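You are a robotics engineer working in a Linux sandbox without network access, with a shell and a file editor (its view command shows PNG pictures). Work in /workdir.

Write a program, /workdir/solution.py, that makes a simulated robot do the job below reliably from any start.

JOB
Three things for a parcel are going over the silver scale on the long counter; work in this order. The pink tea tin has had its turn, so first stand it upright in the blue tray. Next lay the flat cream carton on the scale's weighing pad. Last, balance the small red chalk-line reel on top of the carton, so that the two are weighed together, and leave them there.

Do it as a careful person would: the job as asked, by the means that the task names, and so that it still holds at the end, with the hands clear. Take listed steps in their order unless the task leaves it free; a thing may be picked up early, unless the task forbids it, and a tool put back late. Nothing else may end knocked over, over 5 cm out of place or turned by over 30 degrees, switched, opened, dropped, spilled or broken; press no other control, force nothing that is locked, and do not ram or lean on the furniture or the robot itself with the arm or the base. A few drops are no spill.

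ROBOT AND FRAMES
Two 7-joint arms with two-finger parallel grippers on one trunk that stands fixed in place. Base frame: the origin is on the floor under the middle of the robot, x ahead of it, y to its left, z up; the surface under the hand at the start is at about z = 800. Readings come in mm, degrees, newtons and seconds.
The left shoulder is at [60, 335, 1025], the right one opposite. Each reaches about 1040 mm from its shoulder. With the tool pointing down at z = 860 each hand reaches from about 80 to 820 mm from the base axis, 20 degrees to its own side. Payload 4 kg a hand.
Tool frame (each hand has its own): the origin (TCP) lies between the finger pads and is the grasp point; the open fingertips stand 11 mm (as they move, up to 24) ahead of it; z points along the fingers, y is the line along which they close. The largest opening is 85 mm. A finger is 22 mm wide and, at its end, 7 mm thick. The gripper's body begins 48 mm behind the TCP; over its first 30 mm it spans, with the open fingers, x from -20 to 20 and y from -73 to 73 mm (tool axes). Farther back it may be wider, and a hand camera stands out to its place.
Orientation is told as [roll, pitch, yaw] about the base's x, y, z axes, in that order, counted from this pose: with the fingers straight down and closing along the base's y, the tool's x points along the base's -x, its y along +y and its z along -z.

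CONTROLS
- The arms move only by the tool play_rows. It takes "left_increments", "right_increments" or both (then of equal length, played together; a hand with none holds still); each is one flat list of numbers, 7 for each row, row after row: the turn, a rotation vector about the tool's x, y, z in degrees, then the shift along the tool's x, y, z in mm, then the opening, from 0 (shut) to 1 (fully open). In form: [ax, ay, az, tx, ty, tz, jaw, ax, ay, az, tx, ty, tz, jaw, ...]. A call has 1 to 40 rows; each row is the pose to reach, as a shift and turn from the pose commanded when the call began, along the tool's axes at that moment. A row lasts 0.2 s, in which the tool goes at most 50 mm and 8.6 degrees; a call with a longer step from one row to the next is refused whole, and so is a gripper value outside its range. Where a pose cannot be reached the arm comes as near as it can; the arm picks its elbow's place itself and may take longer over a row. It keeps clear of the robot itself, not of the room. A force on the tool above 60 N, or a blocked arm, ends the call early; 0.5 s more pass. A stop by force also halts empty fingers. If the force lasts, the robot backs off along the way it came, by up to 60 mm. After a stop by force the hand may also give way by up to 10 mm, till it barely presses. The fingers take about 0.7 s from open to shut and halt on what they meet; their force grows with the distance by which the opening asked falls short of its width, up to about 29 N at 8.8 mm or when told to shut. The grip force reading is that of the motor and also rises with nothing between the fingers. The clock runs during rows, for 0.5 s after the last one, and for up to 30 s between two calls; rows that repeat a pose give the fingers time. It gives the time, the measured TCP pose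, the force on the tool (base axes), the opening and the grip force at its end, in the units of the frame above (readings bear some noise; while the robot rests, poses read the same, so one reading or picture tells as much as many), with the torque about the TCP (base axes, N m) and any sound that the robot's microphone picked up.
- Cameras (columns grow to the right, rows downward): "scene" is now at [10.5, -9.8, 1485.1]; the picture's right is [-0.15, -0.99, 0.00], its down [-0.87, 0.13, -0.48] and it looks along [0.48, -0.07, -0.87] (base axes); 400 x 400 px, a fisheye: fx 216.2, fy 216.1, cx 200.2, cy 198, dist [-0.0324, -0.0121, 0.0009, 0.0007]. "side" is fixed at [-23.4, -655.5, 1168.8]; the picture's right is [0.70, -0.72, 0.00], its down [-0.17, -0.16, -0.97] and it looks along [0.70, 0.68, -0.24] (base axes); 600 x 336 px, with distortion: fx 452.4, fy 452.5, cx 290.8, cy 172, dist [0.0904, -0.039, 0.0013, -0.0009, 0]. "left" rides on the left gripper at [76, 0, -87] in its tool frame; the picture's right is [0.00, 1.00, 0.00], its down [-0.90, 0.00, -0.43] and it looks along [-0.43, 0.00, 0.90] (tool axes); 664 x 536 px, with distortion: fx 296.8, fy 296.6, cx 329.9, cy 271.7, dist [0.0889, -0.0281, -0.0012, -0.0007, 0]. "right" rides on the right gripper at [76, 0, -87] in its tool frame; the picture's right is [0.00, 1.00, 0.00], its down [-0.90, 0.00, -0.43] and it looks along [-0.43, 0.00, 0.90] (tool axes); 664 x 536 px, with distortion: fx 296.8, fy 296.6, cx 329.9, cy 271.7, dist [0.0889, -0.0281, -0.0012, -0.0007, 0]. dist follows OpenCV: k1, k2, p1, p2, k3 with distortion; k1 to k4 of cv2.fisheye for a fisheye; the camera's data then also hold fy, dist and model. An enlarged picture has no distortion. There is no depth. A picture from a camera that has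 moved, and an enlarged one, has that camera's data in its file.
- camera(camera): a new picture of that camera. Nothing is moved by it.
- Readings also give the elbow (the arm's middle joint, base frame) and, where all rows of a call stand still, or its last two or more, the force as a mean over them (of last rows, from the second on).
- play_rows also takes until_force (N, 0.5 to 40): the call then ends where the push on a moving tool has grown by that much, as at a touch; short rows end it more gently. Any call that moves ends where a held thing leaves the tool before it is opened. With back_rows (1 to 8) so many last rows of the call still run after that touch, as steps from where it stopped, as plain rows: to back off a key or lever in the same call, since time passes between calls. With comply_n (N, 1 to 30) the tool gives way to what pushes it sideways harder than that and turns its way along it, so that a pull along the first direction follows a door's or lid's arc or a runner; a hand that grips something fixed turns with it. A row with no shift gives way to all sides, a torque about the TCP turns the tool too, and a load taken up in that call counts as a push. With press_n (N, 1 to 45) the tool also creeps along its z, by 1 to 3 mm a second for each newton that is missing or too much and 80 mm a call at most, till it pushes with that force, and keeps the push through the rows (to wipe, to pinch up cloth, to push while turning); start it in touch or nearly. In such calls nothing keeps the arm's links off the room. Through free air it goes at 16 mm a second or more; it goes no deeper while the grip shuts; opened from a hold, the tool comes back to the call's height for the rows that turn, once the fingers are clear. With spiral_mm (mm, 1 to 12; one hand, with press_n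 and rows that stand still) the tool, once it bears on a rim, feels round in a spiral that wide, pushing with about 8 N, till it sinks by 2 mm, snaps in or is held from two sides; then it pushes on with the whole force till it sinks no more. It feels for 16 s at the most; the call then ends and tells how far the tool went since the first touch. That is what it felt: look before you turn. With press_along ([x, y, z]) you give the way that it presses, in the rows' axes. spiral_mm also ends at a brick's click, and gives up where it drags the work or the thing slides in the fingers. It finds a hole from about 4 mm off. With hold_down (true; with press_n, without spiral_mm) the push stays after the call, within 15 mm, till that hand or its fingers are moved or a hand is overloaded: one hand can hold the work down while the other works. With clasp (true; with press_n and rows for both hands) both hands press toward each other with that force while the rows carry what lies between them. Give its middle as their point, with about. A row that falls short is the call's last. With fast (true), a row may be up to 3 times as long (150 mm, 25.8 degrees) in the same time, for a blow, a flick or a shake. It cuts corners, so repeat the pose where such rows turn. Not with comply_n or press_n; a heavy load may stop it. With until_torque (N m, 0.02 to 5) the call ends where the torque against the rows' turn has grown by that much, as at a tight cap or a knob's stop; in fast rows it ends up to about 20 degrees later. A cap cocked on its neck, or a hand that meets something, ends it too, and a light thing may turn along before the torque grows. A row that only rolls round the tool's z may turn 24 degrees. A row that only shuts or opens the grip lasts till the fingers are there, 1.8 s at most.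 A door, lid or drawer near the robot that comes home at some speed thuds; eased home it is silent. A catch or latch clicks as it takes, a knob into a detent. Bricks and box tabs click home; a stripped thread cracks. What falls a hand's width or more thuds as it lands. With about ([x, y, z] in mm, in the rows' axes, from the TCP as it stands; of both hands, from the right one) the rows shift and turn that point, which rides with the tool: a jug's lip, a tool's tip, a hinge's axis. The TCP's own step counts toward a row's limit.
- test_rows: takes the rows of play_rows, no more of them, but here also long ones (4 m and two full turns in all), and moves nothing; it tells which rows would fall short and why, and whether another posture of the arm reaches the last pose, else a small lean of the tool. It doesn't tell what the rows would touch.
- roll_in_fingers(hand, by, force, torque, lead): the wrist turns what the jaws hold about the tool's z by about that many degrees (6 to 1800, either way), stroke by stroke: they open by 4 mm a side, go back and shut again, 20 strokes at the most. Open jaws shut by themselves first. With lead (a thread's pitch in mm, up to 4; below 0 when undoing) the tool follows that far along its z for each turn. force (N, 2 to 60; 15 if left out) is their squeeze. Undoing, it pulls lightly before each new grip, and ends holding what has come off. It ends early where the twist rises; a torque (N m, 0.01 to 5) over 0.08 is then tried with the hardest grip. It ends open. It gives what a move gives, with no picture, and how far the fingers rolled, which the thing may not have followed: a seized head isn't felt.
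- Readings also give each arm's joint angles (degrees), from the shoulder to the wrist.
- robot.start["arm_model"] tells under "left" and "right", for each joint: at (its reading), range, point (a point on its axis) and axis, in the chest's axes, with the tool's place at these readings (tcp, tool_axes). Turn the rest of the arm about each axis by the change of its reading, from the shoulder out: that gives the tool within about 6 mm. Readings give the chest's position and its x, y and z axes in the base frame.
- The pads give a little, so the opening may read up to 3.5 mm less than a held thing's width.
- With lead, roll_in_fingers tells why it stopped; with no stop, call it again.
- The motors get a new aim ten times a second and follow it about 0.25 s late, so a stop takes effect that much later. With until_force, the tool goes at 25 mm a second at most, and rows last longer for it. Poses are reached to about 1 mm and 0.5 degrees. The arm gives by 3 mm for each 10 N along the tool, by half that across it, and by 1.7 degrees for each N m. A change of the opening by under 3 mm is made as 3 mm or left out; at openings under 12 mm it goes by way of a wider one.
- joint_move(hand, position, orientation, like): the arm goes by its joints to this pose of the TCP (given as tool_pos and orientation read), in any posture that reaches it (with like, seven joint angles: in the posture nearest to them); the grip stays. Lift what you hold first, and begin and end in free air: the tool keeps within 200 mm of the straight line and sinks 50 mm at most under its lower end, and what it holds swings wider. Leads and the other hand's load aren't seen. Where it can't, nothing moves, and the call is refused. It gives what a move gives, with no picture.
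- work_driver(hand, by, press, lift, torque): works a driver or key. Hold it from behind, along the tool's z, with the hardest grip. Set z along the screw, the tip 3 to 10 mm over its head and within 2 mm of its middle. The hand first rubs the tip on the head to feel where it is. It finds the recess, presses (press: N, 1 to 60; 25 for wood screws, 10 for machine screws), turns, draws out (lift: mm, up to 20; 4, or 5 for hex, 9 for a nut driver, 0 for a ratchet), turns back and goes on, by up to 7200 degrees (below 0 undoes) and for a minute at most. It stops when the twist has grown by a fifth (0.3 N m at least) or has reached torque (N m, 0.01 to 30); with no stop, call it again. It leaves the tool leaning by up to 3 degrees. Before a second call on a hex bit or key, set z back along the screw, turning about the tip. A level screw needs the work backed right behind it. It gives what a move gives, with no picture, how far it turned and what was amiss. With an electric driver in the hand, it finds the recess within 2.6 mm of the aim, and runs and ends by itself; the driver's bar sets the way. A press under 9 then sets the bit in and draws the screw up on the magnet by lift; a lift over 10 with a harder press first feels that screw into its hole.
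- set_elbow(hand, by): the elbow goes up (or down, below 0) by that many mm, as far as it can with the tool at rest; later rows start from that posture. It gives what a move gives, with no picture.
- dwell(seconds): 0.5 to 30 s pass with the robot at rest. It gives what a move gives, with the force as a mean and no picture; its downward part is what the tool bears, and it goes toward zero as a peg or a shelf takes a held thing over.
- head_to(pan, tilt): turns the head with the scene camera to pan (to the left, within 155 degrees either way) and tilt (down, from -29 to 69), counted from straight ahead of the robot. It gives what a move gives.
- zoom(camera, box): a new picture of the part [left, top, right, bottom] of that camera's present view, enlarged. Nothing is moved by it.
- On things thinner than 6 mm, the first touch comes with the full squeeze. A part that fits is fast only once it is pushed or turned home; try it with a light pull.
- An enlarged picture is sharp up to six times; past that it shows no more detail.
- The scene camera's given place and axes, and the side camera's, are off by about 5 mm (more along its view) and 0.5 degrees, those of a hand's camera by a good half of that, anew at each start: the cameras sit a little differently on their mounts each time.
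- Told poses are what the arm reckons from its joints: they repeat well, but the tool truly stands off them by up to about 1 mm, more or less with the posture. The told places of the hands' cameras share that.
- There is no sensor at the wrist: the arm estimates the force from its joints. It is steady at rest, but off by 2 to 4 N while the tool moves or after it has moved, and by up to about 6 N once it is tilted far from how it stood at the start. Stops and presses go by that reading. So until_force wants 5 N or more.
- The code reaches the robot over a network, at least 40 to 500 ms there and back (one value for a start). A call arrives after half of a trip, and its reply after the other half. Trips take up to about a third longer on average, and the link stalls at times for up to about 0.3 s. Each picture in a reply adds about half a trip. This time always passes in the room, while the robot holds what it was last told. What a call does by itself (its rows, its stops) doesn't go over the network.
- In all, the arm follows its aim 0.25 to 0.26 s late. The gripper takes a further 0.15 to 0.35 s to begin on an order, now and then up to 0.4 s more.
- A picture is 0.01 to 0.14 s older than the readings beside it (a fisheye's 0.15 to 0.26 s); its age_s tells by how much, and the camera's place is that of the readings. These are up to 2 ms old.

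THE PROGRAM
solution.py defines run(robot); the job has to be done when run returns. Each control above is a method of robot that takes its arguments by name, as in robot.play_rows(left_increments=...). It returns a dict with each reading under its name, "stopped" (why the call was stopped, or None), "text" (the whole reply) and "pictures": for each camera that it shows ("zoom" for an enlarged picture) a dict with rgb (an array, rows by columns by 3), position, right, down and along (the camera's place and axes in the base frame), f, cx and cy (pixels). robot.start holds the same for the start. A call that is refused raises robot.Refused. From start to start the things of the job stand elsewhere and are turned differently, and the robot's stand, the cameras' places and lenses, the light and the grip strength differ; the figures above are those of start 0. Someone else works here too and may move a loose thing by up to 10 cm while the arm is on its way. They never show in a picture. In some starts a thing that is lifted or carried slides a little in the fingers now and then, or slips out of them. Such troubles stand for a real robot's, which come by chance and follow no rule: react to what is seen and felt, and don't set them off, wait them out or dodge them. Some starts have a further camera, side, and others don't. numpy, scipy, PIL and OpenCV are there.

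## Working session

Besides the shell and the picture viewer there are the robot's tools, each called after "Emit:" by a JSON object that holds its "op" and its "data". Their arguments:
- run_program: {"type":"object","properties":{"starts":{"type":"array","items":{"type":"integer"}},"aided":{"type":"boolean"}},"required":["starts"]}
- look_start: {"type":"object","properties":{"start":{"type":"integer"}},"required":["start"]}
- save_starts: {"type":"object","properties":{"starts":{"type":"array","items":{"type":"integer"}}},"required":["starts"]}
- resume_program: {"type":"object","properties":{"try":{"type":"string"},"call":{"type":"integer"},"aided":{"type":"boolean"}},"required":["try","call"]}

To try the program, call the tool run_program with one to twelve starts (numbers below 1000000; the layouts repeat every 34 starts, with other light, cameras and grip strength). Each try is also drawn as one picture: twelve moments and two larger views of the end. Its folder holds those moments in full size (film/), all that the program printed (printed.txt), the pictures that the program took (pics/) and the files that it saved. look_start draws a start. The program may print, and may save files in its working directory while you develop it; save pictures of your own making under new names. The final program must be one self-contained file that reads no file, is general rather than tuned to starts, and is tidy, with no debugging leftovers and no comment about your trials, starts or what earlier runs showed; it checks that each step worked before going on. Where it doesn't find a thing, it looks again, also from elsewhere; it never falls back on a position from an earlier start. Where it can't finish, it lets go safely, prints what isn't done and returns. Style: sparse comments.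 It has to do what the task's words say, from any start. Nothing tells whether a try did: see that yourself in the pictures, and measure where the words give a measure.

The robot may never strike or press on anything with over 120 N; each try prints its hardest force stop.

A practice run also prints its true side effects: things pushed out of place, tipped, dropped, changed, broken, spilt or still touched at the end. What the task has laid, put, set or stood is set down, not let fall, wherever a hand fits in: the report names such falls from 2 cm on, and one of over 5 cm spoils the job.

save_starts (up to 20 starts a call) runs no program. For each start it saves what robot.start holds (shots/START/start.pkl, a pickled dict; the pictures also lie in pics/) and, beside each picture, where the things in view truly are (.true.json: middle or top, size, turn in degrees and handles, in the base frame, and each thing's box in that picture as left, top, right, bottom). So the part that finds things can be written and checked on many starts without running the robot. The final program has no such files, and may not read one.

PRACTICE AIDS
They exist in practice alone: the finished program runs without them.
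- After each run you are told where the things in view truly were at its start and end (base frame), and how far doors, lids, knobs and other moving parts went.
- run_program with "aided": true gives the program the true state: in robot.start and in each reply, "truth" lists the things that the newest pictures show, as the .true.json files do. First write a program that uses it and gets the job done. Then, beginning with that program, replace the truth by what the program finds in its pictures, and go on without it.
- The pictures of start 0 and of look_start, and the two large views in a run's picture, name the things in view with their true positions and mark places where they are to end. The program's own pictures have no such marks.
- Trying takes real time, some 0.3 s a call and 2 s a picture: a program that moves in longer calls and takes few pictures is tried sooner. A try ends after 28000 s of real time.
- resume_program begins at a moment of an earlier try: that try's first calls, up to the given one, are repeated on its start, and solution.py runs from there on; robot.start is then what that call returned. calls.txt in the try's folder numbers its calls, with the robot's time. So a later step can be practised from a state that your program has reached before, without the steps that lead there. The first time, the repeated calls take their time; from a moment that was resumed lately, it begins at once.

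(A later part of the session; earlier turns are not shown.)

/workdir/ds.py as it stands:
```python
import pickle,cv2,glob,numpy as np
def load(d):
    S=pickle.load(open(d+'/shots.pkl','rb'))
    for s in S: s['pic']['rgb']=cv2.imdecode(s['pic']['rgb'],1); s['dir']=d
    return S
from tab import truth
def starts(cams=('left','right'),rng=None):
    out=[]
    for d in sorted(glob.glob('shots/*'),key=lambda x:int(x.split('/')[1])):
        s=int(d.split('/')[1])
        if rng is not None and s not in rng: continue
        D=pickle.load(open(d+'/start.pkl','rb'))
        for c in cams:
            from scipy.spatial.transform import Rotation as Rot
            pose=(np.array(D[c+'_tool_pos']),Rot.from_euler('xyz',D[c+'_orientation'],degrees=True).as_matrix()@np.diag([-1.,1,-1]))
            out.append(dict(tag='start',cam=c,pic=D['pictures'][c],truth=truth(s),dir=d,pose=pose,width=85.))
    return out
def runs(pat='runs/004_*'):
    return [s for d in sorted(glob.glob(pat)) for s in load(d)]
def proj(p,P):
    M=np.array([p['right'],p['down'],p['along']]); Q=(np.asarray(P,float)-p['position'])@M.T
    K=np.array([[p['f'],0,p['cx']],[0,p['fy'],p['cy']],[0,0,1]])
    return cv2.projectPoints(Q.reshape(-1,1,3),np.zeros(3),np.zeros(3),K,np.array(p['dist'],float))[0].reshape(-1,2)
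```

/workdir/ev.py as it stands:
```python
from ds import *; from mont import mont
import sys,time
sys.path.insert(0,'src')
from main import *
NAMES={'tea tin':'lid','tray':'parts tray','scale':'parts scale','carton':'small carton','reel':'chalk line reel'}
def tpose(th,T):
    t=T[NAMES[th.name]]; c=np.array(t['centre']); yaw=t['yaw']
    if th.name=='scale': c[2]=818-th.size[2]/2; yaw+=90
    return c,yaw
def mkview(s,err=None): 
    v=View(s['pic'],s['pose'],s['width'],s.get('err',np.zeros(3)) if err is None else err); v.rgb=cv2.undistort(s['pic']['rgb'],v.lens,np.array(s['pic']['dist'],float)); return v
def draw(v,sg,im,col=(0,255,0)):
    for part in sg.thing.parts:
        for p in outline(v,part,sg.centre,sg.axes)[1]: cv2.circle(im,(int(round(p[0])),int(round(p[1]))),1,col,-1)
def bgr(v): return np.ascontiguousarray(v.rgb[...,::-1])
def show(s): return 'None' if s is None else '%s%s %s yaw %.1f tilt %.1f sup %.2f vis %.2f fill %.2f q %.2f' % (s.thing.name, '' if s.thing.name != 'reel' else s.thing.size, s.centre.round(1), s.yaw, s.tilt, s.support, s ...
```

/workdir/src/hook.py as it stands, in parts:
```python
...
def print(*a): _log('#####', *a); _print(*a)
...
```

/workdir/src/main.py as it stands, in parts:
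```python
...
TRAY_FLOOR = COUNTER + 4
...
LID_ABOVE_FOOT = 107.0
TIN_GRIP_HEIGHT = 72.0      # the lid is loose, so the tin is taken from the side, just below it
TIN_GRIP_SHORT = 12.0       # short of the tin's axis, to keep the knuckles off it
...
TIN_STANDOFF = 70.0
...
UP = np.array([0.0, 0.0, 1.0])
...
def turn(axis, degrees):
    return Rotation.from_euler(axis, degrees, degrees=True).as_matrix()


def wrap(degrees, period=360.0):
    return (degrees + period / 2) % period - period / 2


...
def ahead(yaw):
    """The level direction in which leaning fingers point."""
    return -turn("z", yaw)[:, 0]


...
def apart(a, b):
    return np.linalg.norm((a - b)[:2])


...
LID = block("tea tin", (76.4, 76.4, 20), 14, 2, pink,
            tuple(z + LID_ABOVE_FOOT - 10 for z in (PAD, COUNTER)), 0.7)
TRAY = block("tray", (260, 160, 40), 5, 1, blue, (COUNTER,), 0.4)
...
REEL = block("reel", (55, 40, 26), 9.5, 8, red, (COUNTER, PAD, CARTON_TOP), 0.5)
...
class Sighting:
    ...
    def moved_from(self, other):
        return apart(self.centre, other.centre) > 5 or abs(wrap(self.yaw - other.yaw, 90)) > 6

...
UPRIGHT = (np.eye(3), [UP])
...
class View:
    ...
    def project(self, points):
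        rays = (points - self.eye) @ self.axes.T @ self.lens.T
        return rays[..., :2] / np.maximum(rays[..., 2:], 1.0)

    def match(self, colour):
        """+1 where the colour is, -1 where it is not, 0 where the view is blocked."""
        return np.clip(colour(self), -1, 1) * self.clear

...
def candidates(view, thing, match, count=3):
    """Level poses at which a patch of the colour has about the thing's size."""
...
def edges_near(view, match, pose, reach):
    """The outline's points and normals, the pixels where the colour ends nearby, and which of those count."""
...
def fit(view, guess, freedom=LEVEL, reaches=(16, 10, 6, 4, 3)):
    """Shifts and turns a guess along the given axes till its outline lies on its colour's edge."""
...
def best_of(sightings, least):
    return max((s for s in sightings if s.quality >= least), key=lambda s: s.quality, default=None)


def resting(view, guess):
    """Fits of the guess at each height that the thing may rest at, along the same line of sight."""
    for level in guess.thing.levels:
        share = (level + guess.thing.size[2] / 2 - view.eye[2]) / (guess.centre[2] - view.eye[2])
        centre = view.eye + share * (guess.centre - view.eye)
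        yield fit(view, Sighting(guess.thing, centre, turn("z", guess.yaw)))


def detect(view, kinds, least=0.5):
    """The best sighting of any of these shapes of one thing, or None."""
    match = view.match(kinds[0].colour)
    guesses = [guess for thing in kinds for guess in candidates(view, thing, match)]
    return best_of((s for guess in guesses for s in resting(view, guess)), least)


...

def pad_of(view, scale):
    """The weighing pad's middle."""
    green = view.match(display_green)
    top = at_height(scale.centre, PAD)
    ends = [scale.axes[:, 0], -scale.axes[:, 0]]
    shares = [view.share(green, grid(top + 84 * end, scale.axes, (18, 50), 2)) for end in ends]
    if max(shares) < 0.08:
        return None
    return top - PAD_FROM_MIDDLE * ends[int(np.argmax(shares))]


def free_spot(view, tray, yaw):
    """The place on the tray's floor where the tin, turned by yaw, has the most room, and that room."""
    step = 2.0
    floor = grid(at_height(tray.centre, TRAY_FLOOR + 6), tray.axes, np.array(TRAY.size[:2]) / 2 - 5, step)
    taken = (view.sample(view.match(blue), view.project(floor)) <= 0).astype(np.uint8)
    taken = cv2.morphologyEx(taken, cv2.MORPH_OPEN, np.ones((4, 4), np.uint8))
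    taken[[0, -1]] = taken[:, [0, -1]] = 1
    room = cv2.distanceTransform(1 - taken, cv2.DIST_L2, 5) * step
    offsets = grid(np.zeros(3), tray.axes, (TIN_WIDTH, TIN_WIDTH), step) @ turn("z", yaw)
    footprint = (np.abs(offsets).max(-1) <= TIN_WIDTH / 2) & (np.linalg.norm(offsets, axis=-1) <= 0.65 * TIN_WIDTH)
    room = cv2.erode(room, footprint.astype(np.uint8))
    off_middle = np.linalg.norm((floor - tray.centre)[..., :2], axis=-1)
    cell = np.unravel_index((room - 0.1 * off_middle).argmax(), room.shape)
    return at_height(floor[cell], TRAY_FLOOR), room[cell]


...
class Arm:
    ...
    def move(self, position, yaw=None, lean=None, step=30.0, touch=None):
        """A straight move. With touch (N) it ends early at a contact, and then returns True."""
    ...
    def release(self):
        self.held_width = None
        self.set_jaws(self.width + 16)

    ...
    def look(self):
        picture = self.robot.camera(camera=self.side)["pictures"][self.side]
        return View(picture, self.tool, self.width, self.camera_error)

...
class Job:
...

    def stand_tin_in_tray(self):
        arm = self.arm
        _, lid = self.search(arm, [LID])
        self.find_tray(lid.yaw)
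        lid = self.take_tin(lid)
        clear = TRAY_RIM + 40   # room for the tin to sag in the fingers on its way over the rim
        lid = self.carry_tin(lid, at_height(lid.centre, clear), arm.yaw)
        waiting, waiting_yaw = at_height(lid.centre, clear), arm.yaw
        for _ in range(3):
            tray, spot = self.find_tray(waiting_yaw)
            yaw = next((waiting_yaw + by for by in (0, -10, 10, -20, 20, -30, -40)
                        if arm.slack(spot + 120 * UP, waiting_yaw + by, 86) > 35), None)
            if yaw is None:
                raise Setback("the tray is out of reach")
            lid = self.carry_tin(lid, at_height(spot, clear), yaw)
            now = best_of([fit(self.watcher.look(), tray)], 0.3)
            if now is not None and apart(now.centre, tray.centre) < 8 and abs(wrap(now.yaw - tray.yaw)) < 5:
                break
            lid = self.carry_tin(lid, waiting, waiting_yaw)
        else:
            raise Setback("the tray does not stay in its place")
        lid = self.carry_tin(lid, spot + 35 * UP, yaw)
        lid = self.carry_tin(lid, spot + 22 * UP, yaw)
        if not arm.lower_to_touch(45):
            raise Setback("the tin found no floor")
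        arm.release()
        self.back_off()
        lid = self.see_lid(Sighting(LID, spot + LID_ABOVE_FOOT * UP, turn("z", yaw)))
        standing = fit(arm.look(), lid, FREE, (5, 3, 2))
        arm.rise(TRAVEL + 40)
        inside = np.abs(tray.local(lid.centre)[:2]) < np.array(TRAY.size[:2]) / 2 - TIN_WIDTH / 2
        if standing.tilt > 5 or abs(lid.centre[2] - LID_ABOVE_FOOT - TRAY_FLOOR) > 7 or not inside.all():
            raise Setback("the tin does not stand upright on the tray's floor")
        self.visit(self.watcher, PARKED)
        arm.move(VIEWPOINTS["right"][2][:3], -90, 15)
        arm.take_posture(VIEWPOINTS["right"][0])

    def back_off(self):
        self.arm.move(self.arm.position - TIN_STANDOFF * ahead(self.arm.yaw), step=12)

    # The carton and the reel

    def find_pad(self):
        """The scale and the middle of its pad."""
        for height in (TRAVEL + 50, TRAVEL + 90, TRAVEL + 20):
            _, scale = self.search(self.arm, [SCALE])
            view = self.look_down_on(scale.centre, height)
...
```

View /workdir/m.png

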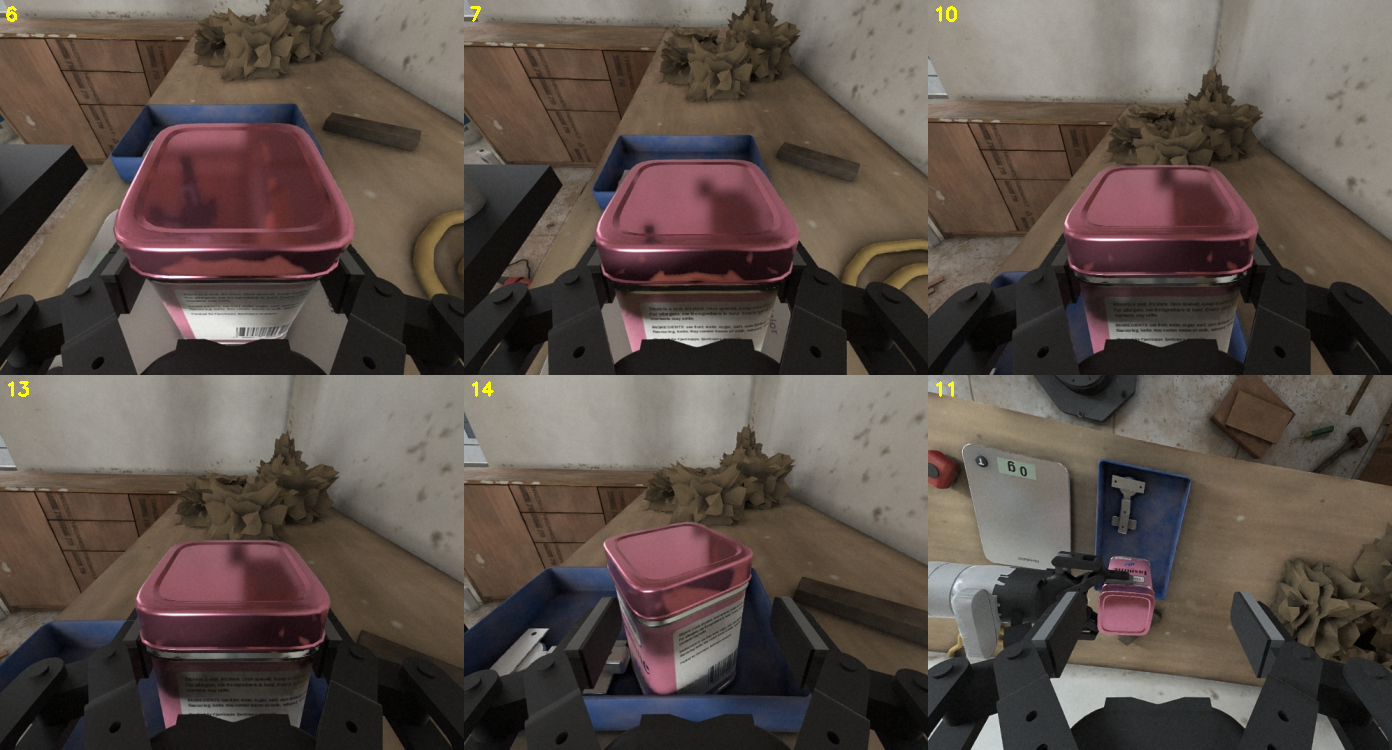

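```bash
cd /workdir && cat > t3.py <<'EOF'
from ev import *
import main
S=[s for s in runs('runs/00[56]_*') if s['tag'].startswith('look_down_on<inspect') and 'chalk line reel' in s['truth']]
out=[]
for s in S:
    t=s['truth']['chalk line reel']; c=np.array(t['centre'])
    if np.linalg.norm((c-s['pose'][0])[:2])>15: continue
    v=mkview(s)
    res=[]
    for g in resting(v,Sighting(REEL,c,turn('z',t['yaw']))):
        *e,found,vis=edges_near(v,v.match(red),g,6)
        m=((v.project(e[0]@g.axes.T+g.centre)-e[2])*e[1]).sum(1)
        res.append('%.0f sup %.2f mean %.2f rms %.2f'%(g.centre[2],g.support,m[found].mean(),np.sqrt((np.minimum(m[found]**2,9)).mean())))
    f=fit(v,Sighting(REEL,c,turn('z',t['yaw'])),UPRIGHT)
    print(s['dir'][-7:],c[2],' | '.join(res),'| up',(f.centre-c).round(1))
    out.append(s)
EOF
python t3.py | awk 'NR%2==1' | head -45
```

```text
_start0 813.0 813 sup 1.00 mean -0.50 rms 0.55 | 831 sup 0.70 mean 1.98 rms 1.98 | 849 sup 0.37 mean 1.90 rms 2.12 | up [0.4 0.7 3.9]
_start0 849.0 813 sup 0.50 mean -0.70 rms 1.19 | 831 sup 0.53 mean -2.35 rms 2.14 | 849 sup 1.00 mean 0.16 rms 0.33 | up [ 1.2 -0.7 -1.1]
_start1 849.0 813 sup 0.50 mean -1.76 rms 1.69 | 831 sup 0.52 mean -2.40 rms 2.15 | 849 sup 1.00 mean -0.15 rms 0.35 | up [-0.8  0.4  1.2]
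start10 849.0 813 sup 0.50 mean -0.56 rms 1.15 | 831 sup 0.51 mean -2.57 rms 2.16 | 849 sup 1.00 mean -0.16 rms 0.41 | up [-0.3 -1.4  0.9]
start11 813.0 813 sup 1.00 mean -0.74 rms 0.81 | 831 sup 0.70 mean 1.62 rms 1.87 | 849 sup 0.39 mean 1.77 rms 2.19 | up [2.4 1.4 5.8]
start11 849.0 813 sup 0.50 mean -0.70 rms 1.16 | 831 sup 0.53 mean -2.47 rms 2.13 | 849 sup 0.99 mean -0.09 rms 0.58 | up [1.4 0.6 1. ]
start11 849.0 813 sup 0.50 mean -0.70 rms 1.22 | 831 sup 0.53 mean -2.37 rms 2.13 | 849 sup 1.00 mean -0.00 rms 0.52 | up [1.3 0.2 0.3]
start11 849.0 813 sup 0.51 mean -0.75 rms 1.21 | 831 sup 0.55 mean -2.27 rms 1.96 | 849 sup 1.00 mean -0.45 rms 0.59 | up [ 1.5 -1.   2.7]
start11 849.0 813 sup 0.50 mean -0.80 rms 1.26 | 831 sup 0.57 mean -2.23 rms 1.95 | 849 sup 1.00 mean -0.47 rms 0.63 | up [ 1.7 -1.3  2.8]
_start2 813.0 813 sup 1.00 mean -0.51 rms 0.65 | 831 sup 0.72 mean 1.74 rms 1.97 | 849 sup 0.38 mean 1.69 rms 2.20 | up [1.8 0.3 4.6]
_start2 849.0 813 sup 0.50 mean -0.92 rms 1.29 | 831 sup 0.53 mean -2.30 rms 2.10 | 849 sup 0.99 mean -0.09 rms 0.62 | up [-0.6  0.2  0.7]
_start2 849.0 813 sup 0.50 mean -1.08 rms 1.38 | 831 sup 0.55 mean -2.18 rms 2.09 | 849 sup 1.00 mean -0.01 rms 0.55 | up [-0.6  0.5  0.1]
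_start2 849.0 813 sup 0.49 mean -0.93 rms 1.34 | 831 sup 0.57 mean -2.32 rms 1.97 | 849 sup 1.00 mean -0.47 rms 0.70 | up [0.7 1.  2.9]
_start2 849.0 813 sup 0.50 mean -0.74 rms 1.22 | 831 sup 0.60 mean -2.10 rms 2.03 | 849 sup 0.99 mean -0.03 rms 0.61 | up [-0.6  0.4  0.5]
_start2 849.0 813 sup 0.50 mean -1.01 rms 1.34 | 831 sup 0.55 mean -2.20 rms 2.08 | 849 sup 0.98 mean 0.02 rms 0.57 | up [-0.7  0.5  0.4]
_start2 849.0 813 sup 0.49 mean -0.87 rms 1.30 | 831 sup 0.62 mean -2.08 rms 1.89 | 849 sup 1.00 mean -0.49 rms 0.68 | up [0.4 1.4 2.9]
_start2 849.0 813 sup 0.49 mean -0.76 rms 1.24 | 831 sup 0.62 mean -2.11 rms 1.90 | 849 sup 1.00 mean -0.52 rms 0.70 | up [0.6 1.4 3.2]
_start2 849.0 813 sup 0.50 mean -1.11 rms 1.40 | 831 sup 0.53 mean -2.20 rms 2.08 | 849 sup 0.99 mean -0.10 rms 0.57 | up [-0.6  0.4  0.8]
_start2 849.0 813 sup 0.49 mean -1.02 rms 1.38 | 831 sup 0.62 mean -2.15 rms 1.92 | 849 sup 1.00 mean -0.45 rms 0.68 | up [0.6 1.4 3. ]
_start3 813.0 813 sup 1.00 mean -0.60 rms 0.73 | 831 sup 0.86 mean 1.77 rms 1.93 | 849 sup 0.36 mean 2.03 rms 2.19 | up [-1.3  0.   4.8]
_start3 849.0 813 sup 0.50 mean -0.99 rms 1.34 | 831 sup 0.53 mean -2.27 rms 2.14 | 849 sup 1.00 mean -0.02 rms 0.42 | up [-0.6  0.3 -0.1]
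_start3 849.0 813 sup 0.48 mean -1.70 rms 1.68 | 831 sup 0.50 mean -2.48 rms 2.17 | 849 sup 1.00 mean -0.20 rms 0.42 | up [-0.1 -0.4  0.9]
_start3 849.0 813 sup 0.50 mean -0.82 rms 1.25 | 831 sup 0.53 mean -2.33 rms 2.14 | 849 sup 1.00 mean -0.02 rms 0.44 | up [-1.1  0.8  0.2]
_start3 849.0 813 sup 0.49 mean -1.49 rms 1.57 | 831 sup 0.50 mean -2.43 rms 2.15 | 849 sup 1.00 mean -0.26 rms 0.43 | up [-1.1  0.1  1.6]
_start3 849.0 813 sup 0.50 mean -1.13 rms 1.41 | 831 sup 0.53 mean -2.34 rms 2.14 | 849 sup 1.00 mean 0.00 rms 0.47 | up [-1.1  0.9  0.1]
_start3 849.0 813 sup 0.50 mean -1.16 rms 1.42 | 831 sup 0.53 mean -2.29 rms 2.14 | 849 sup 1.00 mean 0.02 rms 0.41 | up [-1.3  1.  -0.3]
_start3 849.0 813 sup 0.48 mean -1.37 rms 1.51 | 831 sup 0.50 mean -2.50 rms 2.17 | 849 sup 1.00 mean -0.26 rms 0.42 | up [-1.1  0.5  1.3]
_start3 849.0 813 sup 0.50 mean -0.99 rms 1.37 | 831 sup 0.53 mean -2.31 rms 2.13 | 849 sup 1.00 mean 0.02 rms 0.49 | up [-1.2  1.  -0.1]
_start3 849.0 813 sup 0.50 mean -0.87 rms 1.32 | 831 sup 0.53 mean -2.35 rms 2.14 | 849 sup 1.00 mean -0.02 rms 0.44 | up [-0.3  0.5  0.3]
_start3 849.0 813 sup 0.48 mean -1.41 rms 1.54 | 831 sup 0.49 mean -2.52 rms 2.18 | 849 sup 1.00 mean -0.25 rms 0.42 | up [-0.1 -0.4  1.3]
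_start3 849.0 813 sup 0.50 mean -1.26 rms 1.48 | 831 sup 0.53 mean -2.24 rms 2.14 | 849 sup 1.00 mean 0.11 rms 0.51 | up [-0.3  0.1 -0.4]
_start3 849.0 813 sup 0.50 mean -0.88 rms 1.27 | 831 sup 0.53 mean -2.33 rms 2.14 | 849 sup 1.00 mean 0.04 rms 0.37 | up [-1.   0.7 -0.1]
_start4 849.0 813 sup 0.49 mean -0.76 rms 1.24 | 831 sup 0.52 mean -2.47 rms 2.14 | 849 sup 1.00 mean -0.10 rms 0.30 | up [-0.3 -0.6  0.5]
_start5 813.0 813 sup 1.00 mean -0.40 rms 0.52 | 831 sup 0.71 mean 2.02 rms 2.00 | 849 sup 0.39 mean 1.81 rms 2.06 | up [ 0.1 -0.5  2.9]
_start5 849.0 813 sup 0.49 mean -0.66 rms 1.14 | 831 sup 0.52 mean -2.49 rms 2.14 | 849 sup 1.00 mean -0.08 rms 0.35 | up [ 0.4 -0.4  0.4]
_start5 849.0 813 sup 0.50 mean -0.66 rms 1.13 | 831 sup 0.52 mean -2.47 rms 2.14 | 849 sup 1.00 mean -0.10 rms 0.41 | up [ 0.7 -0.1  0.7]
_start5 849.0 813 sup 0.50 mean -0.63 rms 1.13 | 831 sup 0.52 mean -2.41 rms 2.13 | 849 sup 1.00 mean -0.07 rms 0.41 | up [-0.4 -1.4  0.6]
_start5 849.0 813 sup 0.49 mean -0.70 rms 1.26 | 831 sup 0.52 mean -2.42 rms 2.16 | 849 sup 1.00 mean -0.09 rms 0.39 | up [-0.1 -1.   0.7]
_start5 849.0 813 sup 0.49 mean -0.72 rms 1.17 | 831 sup 0.51 mean -2.55 rms 2.16 | 849 sup 1.00 mean -0.18 rms 0.34 | up [-0.2 -1.   0.7]
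_start5 849.0 813 sup 0.50 mean -0.48 rms 1.03 | 831 sup 0.51 mean -2.49 rms 2.06 | 849 sup 1.00 mean -0.45 rms 0.51 | up [-0.8 -1.1  2.3]
_start5 849.0 813 sup 0.50 mean -0.54 rms 1.06 | 831 sup 0.51 mean -2.39 rms 2.05 | 849 sup 1.00 mean -0.41 rms 0.54 | up [-1.  -0.9  2.4]
_start5 849.0 813 sup 0.50 mean -0.42 rms 1.02 | 831 sup 0.51 mean -2.56 rms 2.09 | 849 sup 1.00 mean -0.42 rms 0.52 | up [ 0.2 -0.6  2.1]
_start5 849.0 813 sup 0.50 mean -0.64 rms 1.08 | 831 sup 0.51 mean -2.59 rms 2.09 | 849 sup 1.00 mean -0.35 rms 0.49 | up [-0.7 -0.9  2.2]
_start6 813.0 813 sup 1.00 mean -0.55 rms 0.66 | 831 sup 0.74 mean 1.83 rms 1.88 | 849 sup 0.37 mean 1.83 rms 2.14 | up [0.3 1.1 4.1]
_start6 849.0 813 sup 0.50 mean -0.68 rms 1.19 | 831 sup 0.53 mean -2.56 rms 2.13 | 849 sup 1.00 mean -0.22 rms 0.39 | up [0.2 0.5 1.2]
```

```bash
cd /workdir && python - <<'EOF'
import re
s=open('src/main.py').read()
def rep(a,b):
    global s
    assert s.count(a)==1,(a,s.count(a)); s=s.replace(a,b)
rep('''def resting(view, guess):
    """Fits of the guess at each height that the thing may rest at, along the same line of sight."""
    for level in guess.thing.levels:
        share = (level + guess.thing.size[2] / 2 - view.eye[2]) / (guess.centre[2] - view.eye[2])
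        centre = view.eye + share * (guess.centre - view.eye)
        yield fit(view, Sighting(guess.thing, centre, turn("z", guess.yaw)))
''','''def resting(view, guess, yaw):
    """Fits of the guess at each height that the thing may rest at, along the same line of sight."""
    for level in guess.thing.levels:
        share = (level + guess.thing.size[2] / 2 - view.eye[2]) / (guess.centre[2] - view.eye[2])
        centre = view.eye + share * (guess.centre - view.eye)
        yield fit(view, Sighting(guess.thing, centre, turn("z", yaw)))
''')
rep('''    guesses = [guess for thing in kinds for guess in candidates(view, thing, match)]
    return best_of((s for guess in guesses for s in resting(view, guess)), least)
''','''    sightings = []
    for thing in kinds:
        for guess, spin in product(candidates(view, thing, match), (0, 25, -25, 90)):
            sightings += resting(view, guess, guess.yaw + spin)
            if best_of(sightings, 0.9):
                return best_of(sightings, 0.9)
    return best_of(sightings, least)
''')
rep('''def pad_of(view, scale):''','''def stays_put(view, seen):
    """Whether a thing, even if mostly hidden now, is still where it was seen."""
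    now = fit(view, seen)
    silhouette = view.silhouette(seen.points)
    beyond = cv2.distanceTransform(1 - silhouette.astype(np.uint8), cv2.DIST_L2, 5)
    stray = (view.match(seen.thing.colour) > 0.5) & (beyond > 5) & (beyond < 50)
    return now.support > 0.25 and not now.moved_from(seen) and stray.sum() < 0.02 * silhouette.sum()


def pad_of(view, scale):''')
rep('''            now = best_of([fit(self.watcher.look(), tray)], 0.3)
            if now is not None and apart(now.centre, tray.centre) < 8 and abs(wrap(now.yaw - tray.yaw)) < 5:
                break
''','''            if stays_put(self.watcher.look(), tray):
                break
''')
rep('''        arm.release()
        self.back_off()
''','''        arm.release()
        self.back_off(TRAY_FLOOR)
''')
rep('''    def back_off(self):
        self.arm.move(self.arm.position - TIN_STANDOFF * ahead(self.arm.yaw), step=12)
''','''    def back_off(self):
        """Draws the open fingers away from the tin, first dipping them clear of a lid that they bore."""
        arm = self.arm
        lid = self.last_seen[LID.name]
        below_lid = (lid.centre - arm.position)[2]
        if below_lid < 27:
            arm.move(arm.position - min(27 - below_lid, 10) * UP, step=4)
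        arm.move(arm.position - TIN_STANDOFF * ahead(arm.yaw), step=12)
''')
rep("self.back_off(TRAY_FLOOR)","self.back_off()")
rep("(room - 0.1 * off_middle).argmax()","(np.minimum(room, 20) - 0.1 * off_middle).argmax()")
open('src/main.py','w').write(s)
EOF
cat > t4.py <<'EOF'
from ev import *
for d in sorted(glob.glob('runs/00[56]_*')):
    S=load(d)
    for i,s in enumerate(S):
        if s['cam']=='left' and s['tag'].startswith('stand_tin'):
            j=max(k for k in range(i) if S[k]['cam']=='left')
            tray=detect(mkview(S[j]),[TRAY]); v=mkview(s)
            def st(t):
                sil=v.silhouette(t.points); b=cv2.distanceTransform(1-sil.astype(np.uint8),cv2.DIST_L2,5)
                return '%d %.3f'%(stays_put(v,t),((v.match(blue)>0.5)&(b>5)&(b<50)).sum()/sil.sum())
            print(d[-7:],st(tray),'|',[st(replace(tray,centre=tray.centre+tray.axes@np.array(o))) for o in [(15,0,0),(-15,0,0),(40,0,0),(-40,0,0),(0,30,0),(0,-30,0)]])
            break
EOF
python t4.py
```

```text
_start0 1 0.000 | ['0 0.043', '0 0.004', '0 0.156', '0 0.017', '0 0.121', '0 0.135']
_start1 1 0.000 | ['0 0.033', '0 0.001', '0 0.142', '0 0.009', '0 0.112', '0 0.121']
start10 1 0.000 | ['0 0.042', '0 0.002', '0 0.152', '0 0.016', '0 0.118', '0 0.129']
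start11 1 0.000 | ['0 0.036', '0 0.028', '0 0.115', '0 0.083', '0 0.046', '0 0.151']
start12 1 0.000 | ['0 0.008', '0 0.005', '0 0.037', '0 0.020', '0 0.041', '0 0.131']
_start2 1 0.000 | ['0 0.024', '0 0.013', '0 0.103', '0 0.054', '0 0.010', '0 0.152']
_start3 1 0.001 | ['0 0.050', '0 0.015', '0 0.110', '0 0.072', '0 0.073', '0 0.111']
_start4 1 0.001 | ['0 0.023', '0 0.035', '0 0.073', '0 0.110', '0 0.063', '0 0.162']
_start5 1 0.000 | ['0 0.037', '0 0.001', '0 0.150', '1 0.014', '0 0.117', '0 0.122']
_start6 1 0.000 | ['0 0.042', '0 0.014', '0 0.177', '0 0.068', '0 0.064', '0 0.122']
_start7 1 0.000 | ['0 0.035', '0 0.001', '0 0.143', '0 0.008', '0 0.131', '0 0.129']
_start8 1 0.000 | ['0 0.051', '0 0.001', '0 0.171', '0 0.013', '0 0.113', '0 0.127']
_start9 1 0.000 | ['0 0.056', '0 0.001', '0 0.185', '0 0.012', '0 0.115', '0 0.127']
```

```bash
cd /workdir && python - <<'EOF'
s=open('src/main.py').read()
def rep(a,b):
    global s
    assert s.count(a)==1,(a,s.count(a)); s=s.replace(a,b)
rep("stray.sum() < 0.02 * silhouette.sum()","stray.sum() < 0.008 * silhouette.sum()")
rep('''        lid = self.last_seen[LID.name]
        below_lid = (lid.centre - arm.position)[2]
        if below_lid < 27:
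            arm.move(arm.position - min(27 - below_lid, 10) * UP, step=4)
''','''        arm.move(arm.position - 9 * UP, step=3, touch=8)
''')
rep("first dipping them clear of a lid that they bore","first dipping them clear of its overhanging lid")
rep("# the lid is loose, so the tin is taken from the side, just below it","# the tin is taken from the side by its body, not by its lid")
open('src/main.py','w').write(s)
EOF
cat src/main.py src/hook.py > solution.py
```

```text
(no output)
```

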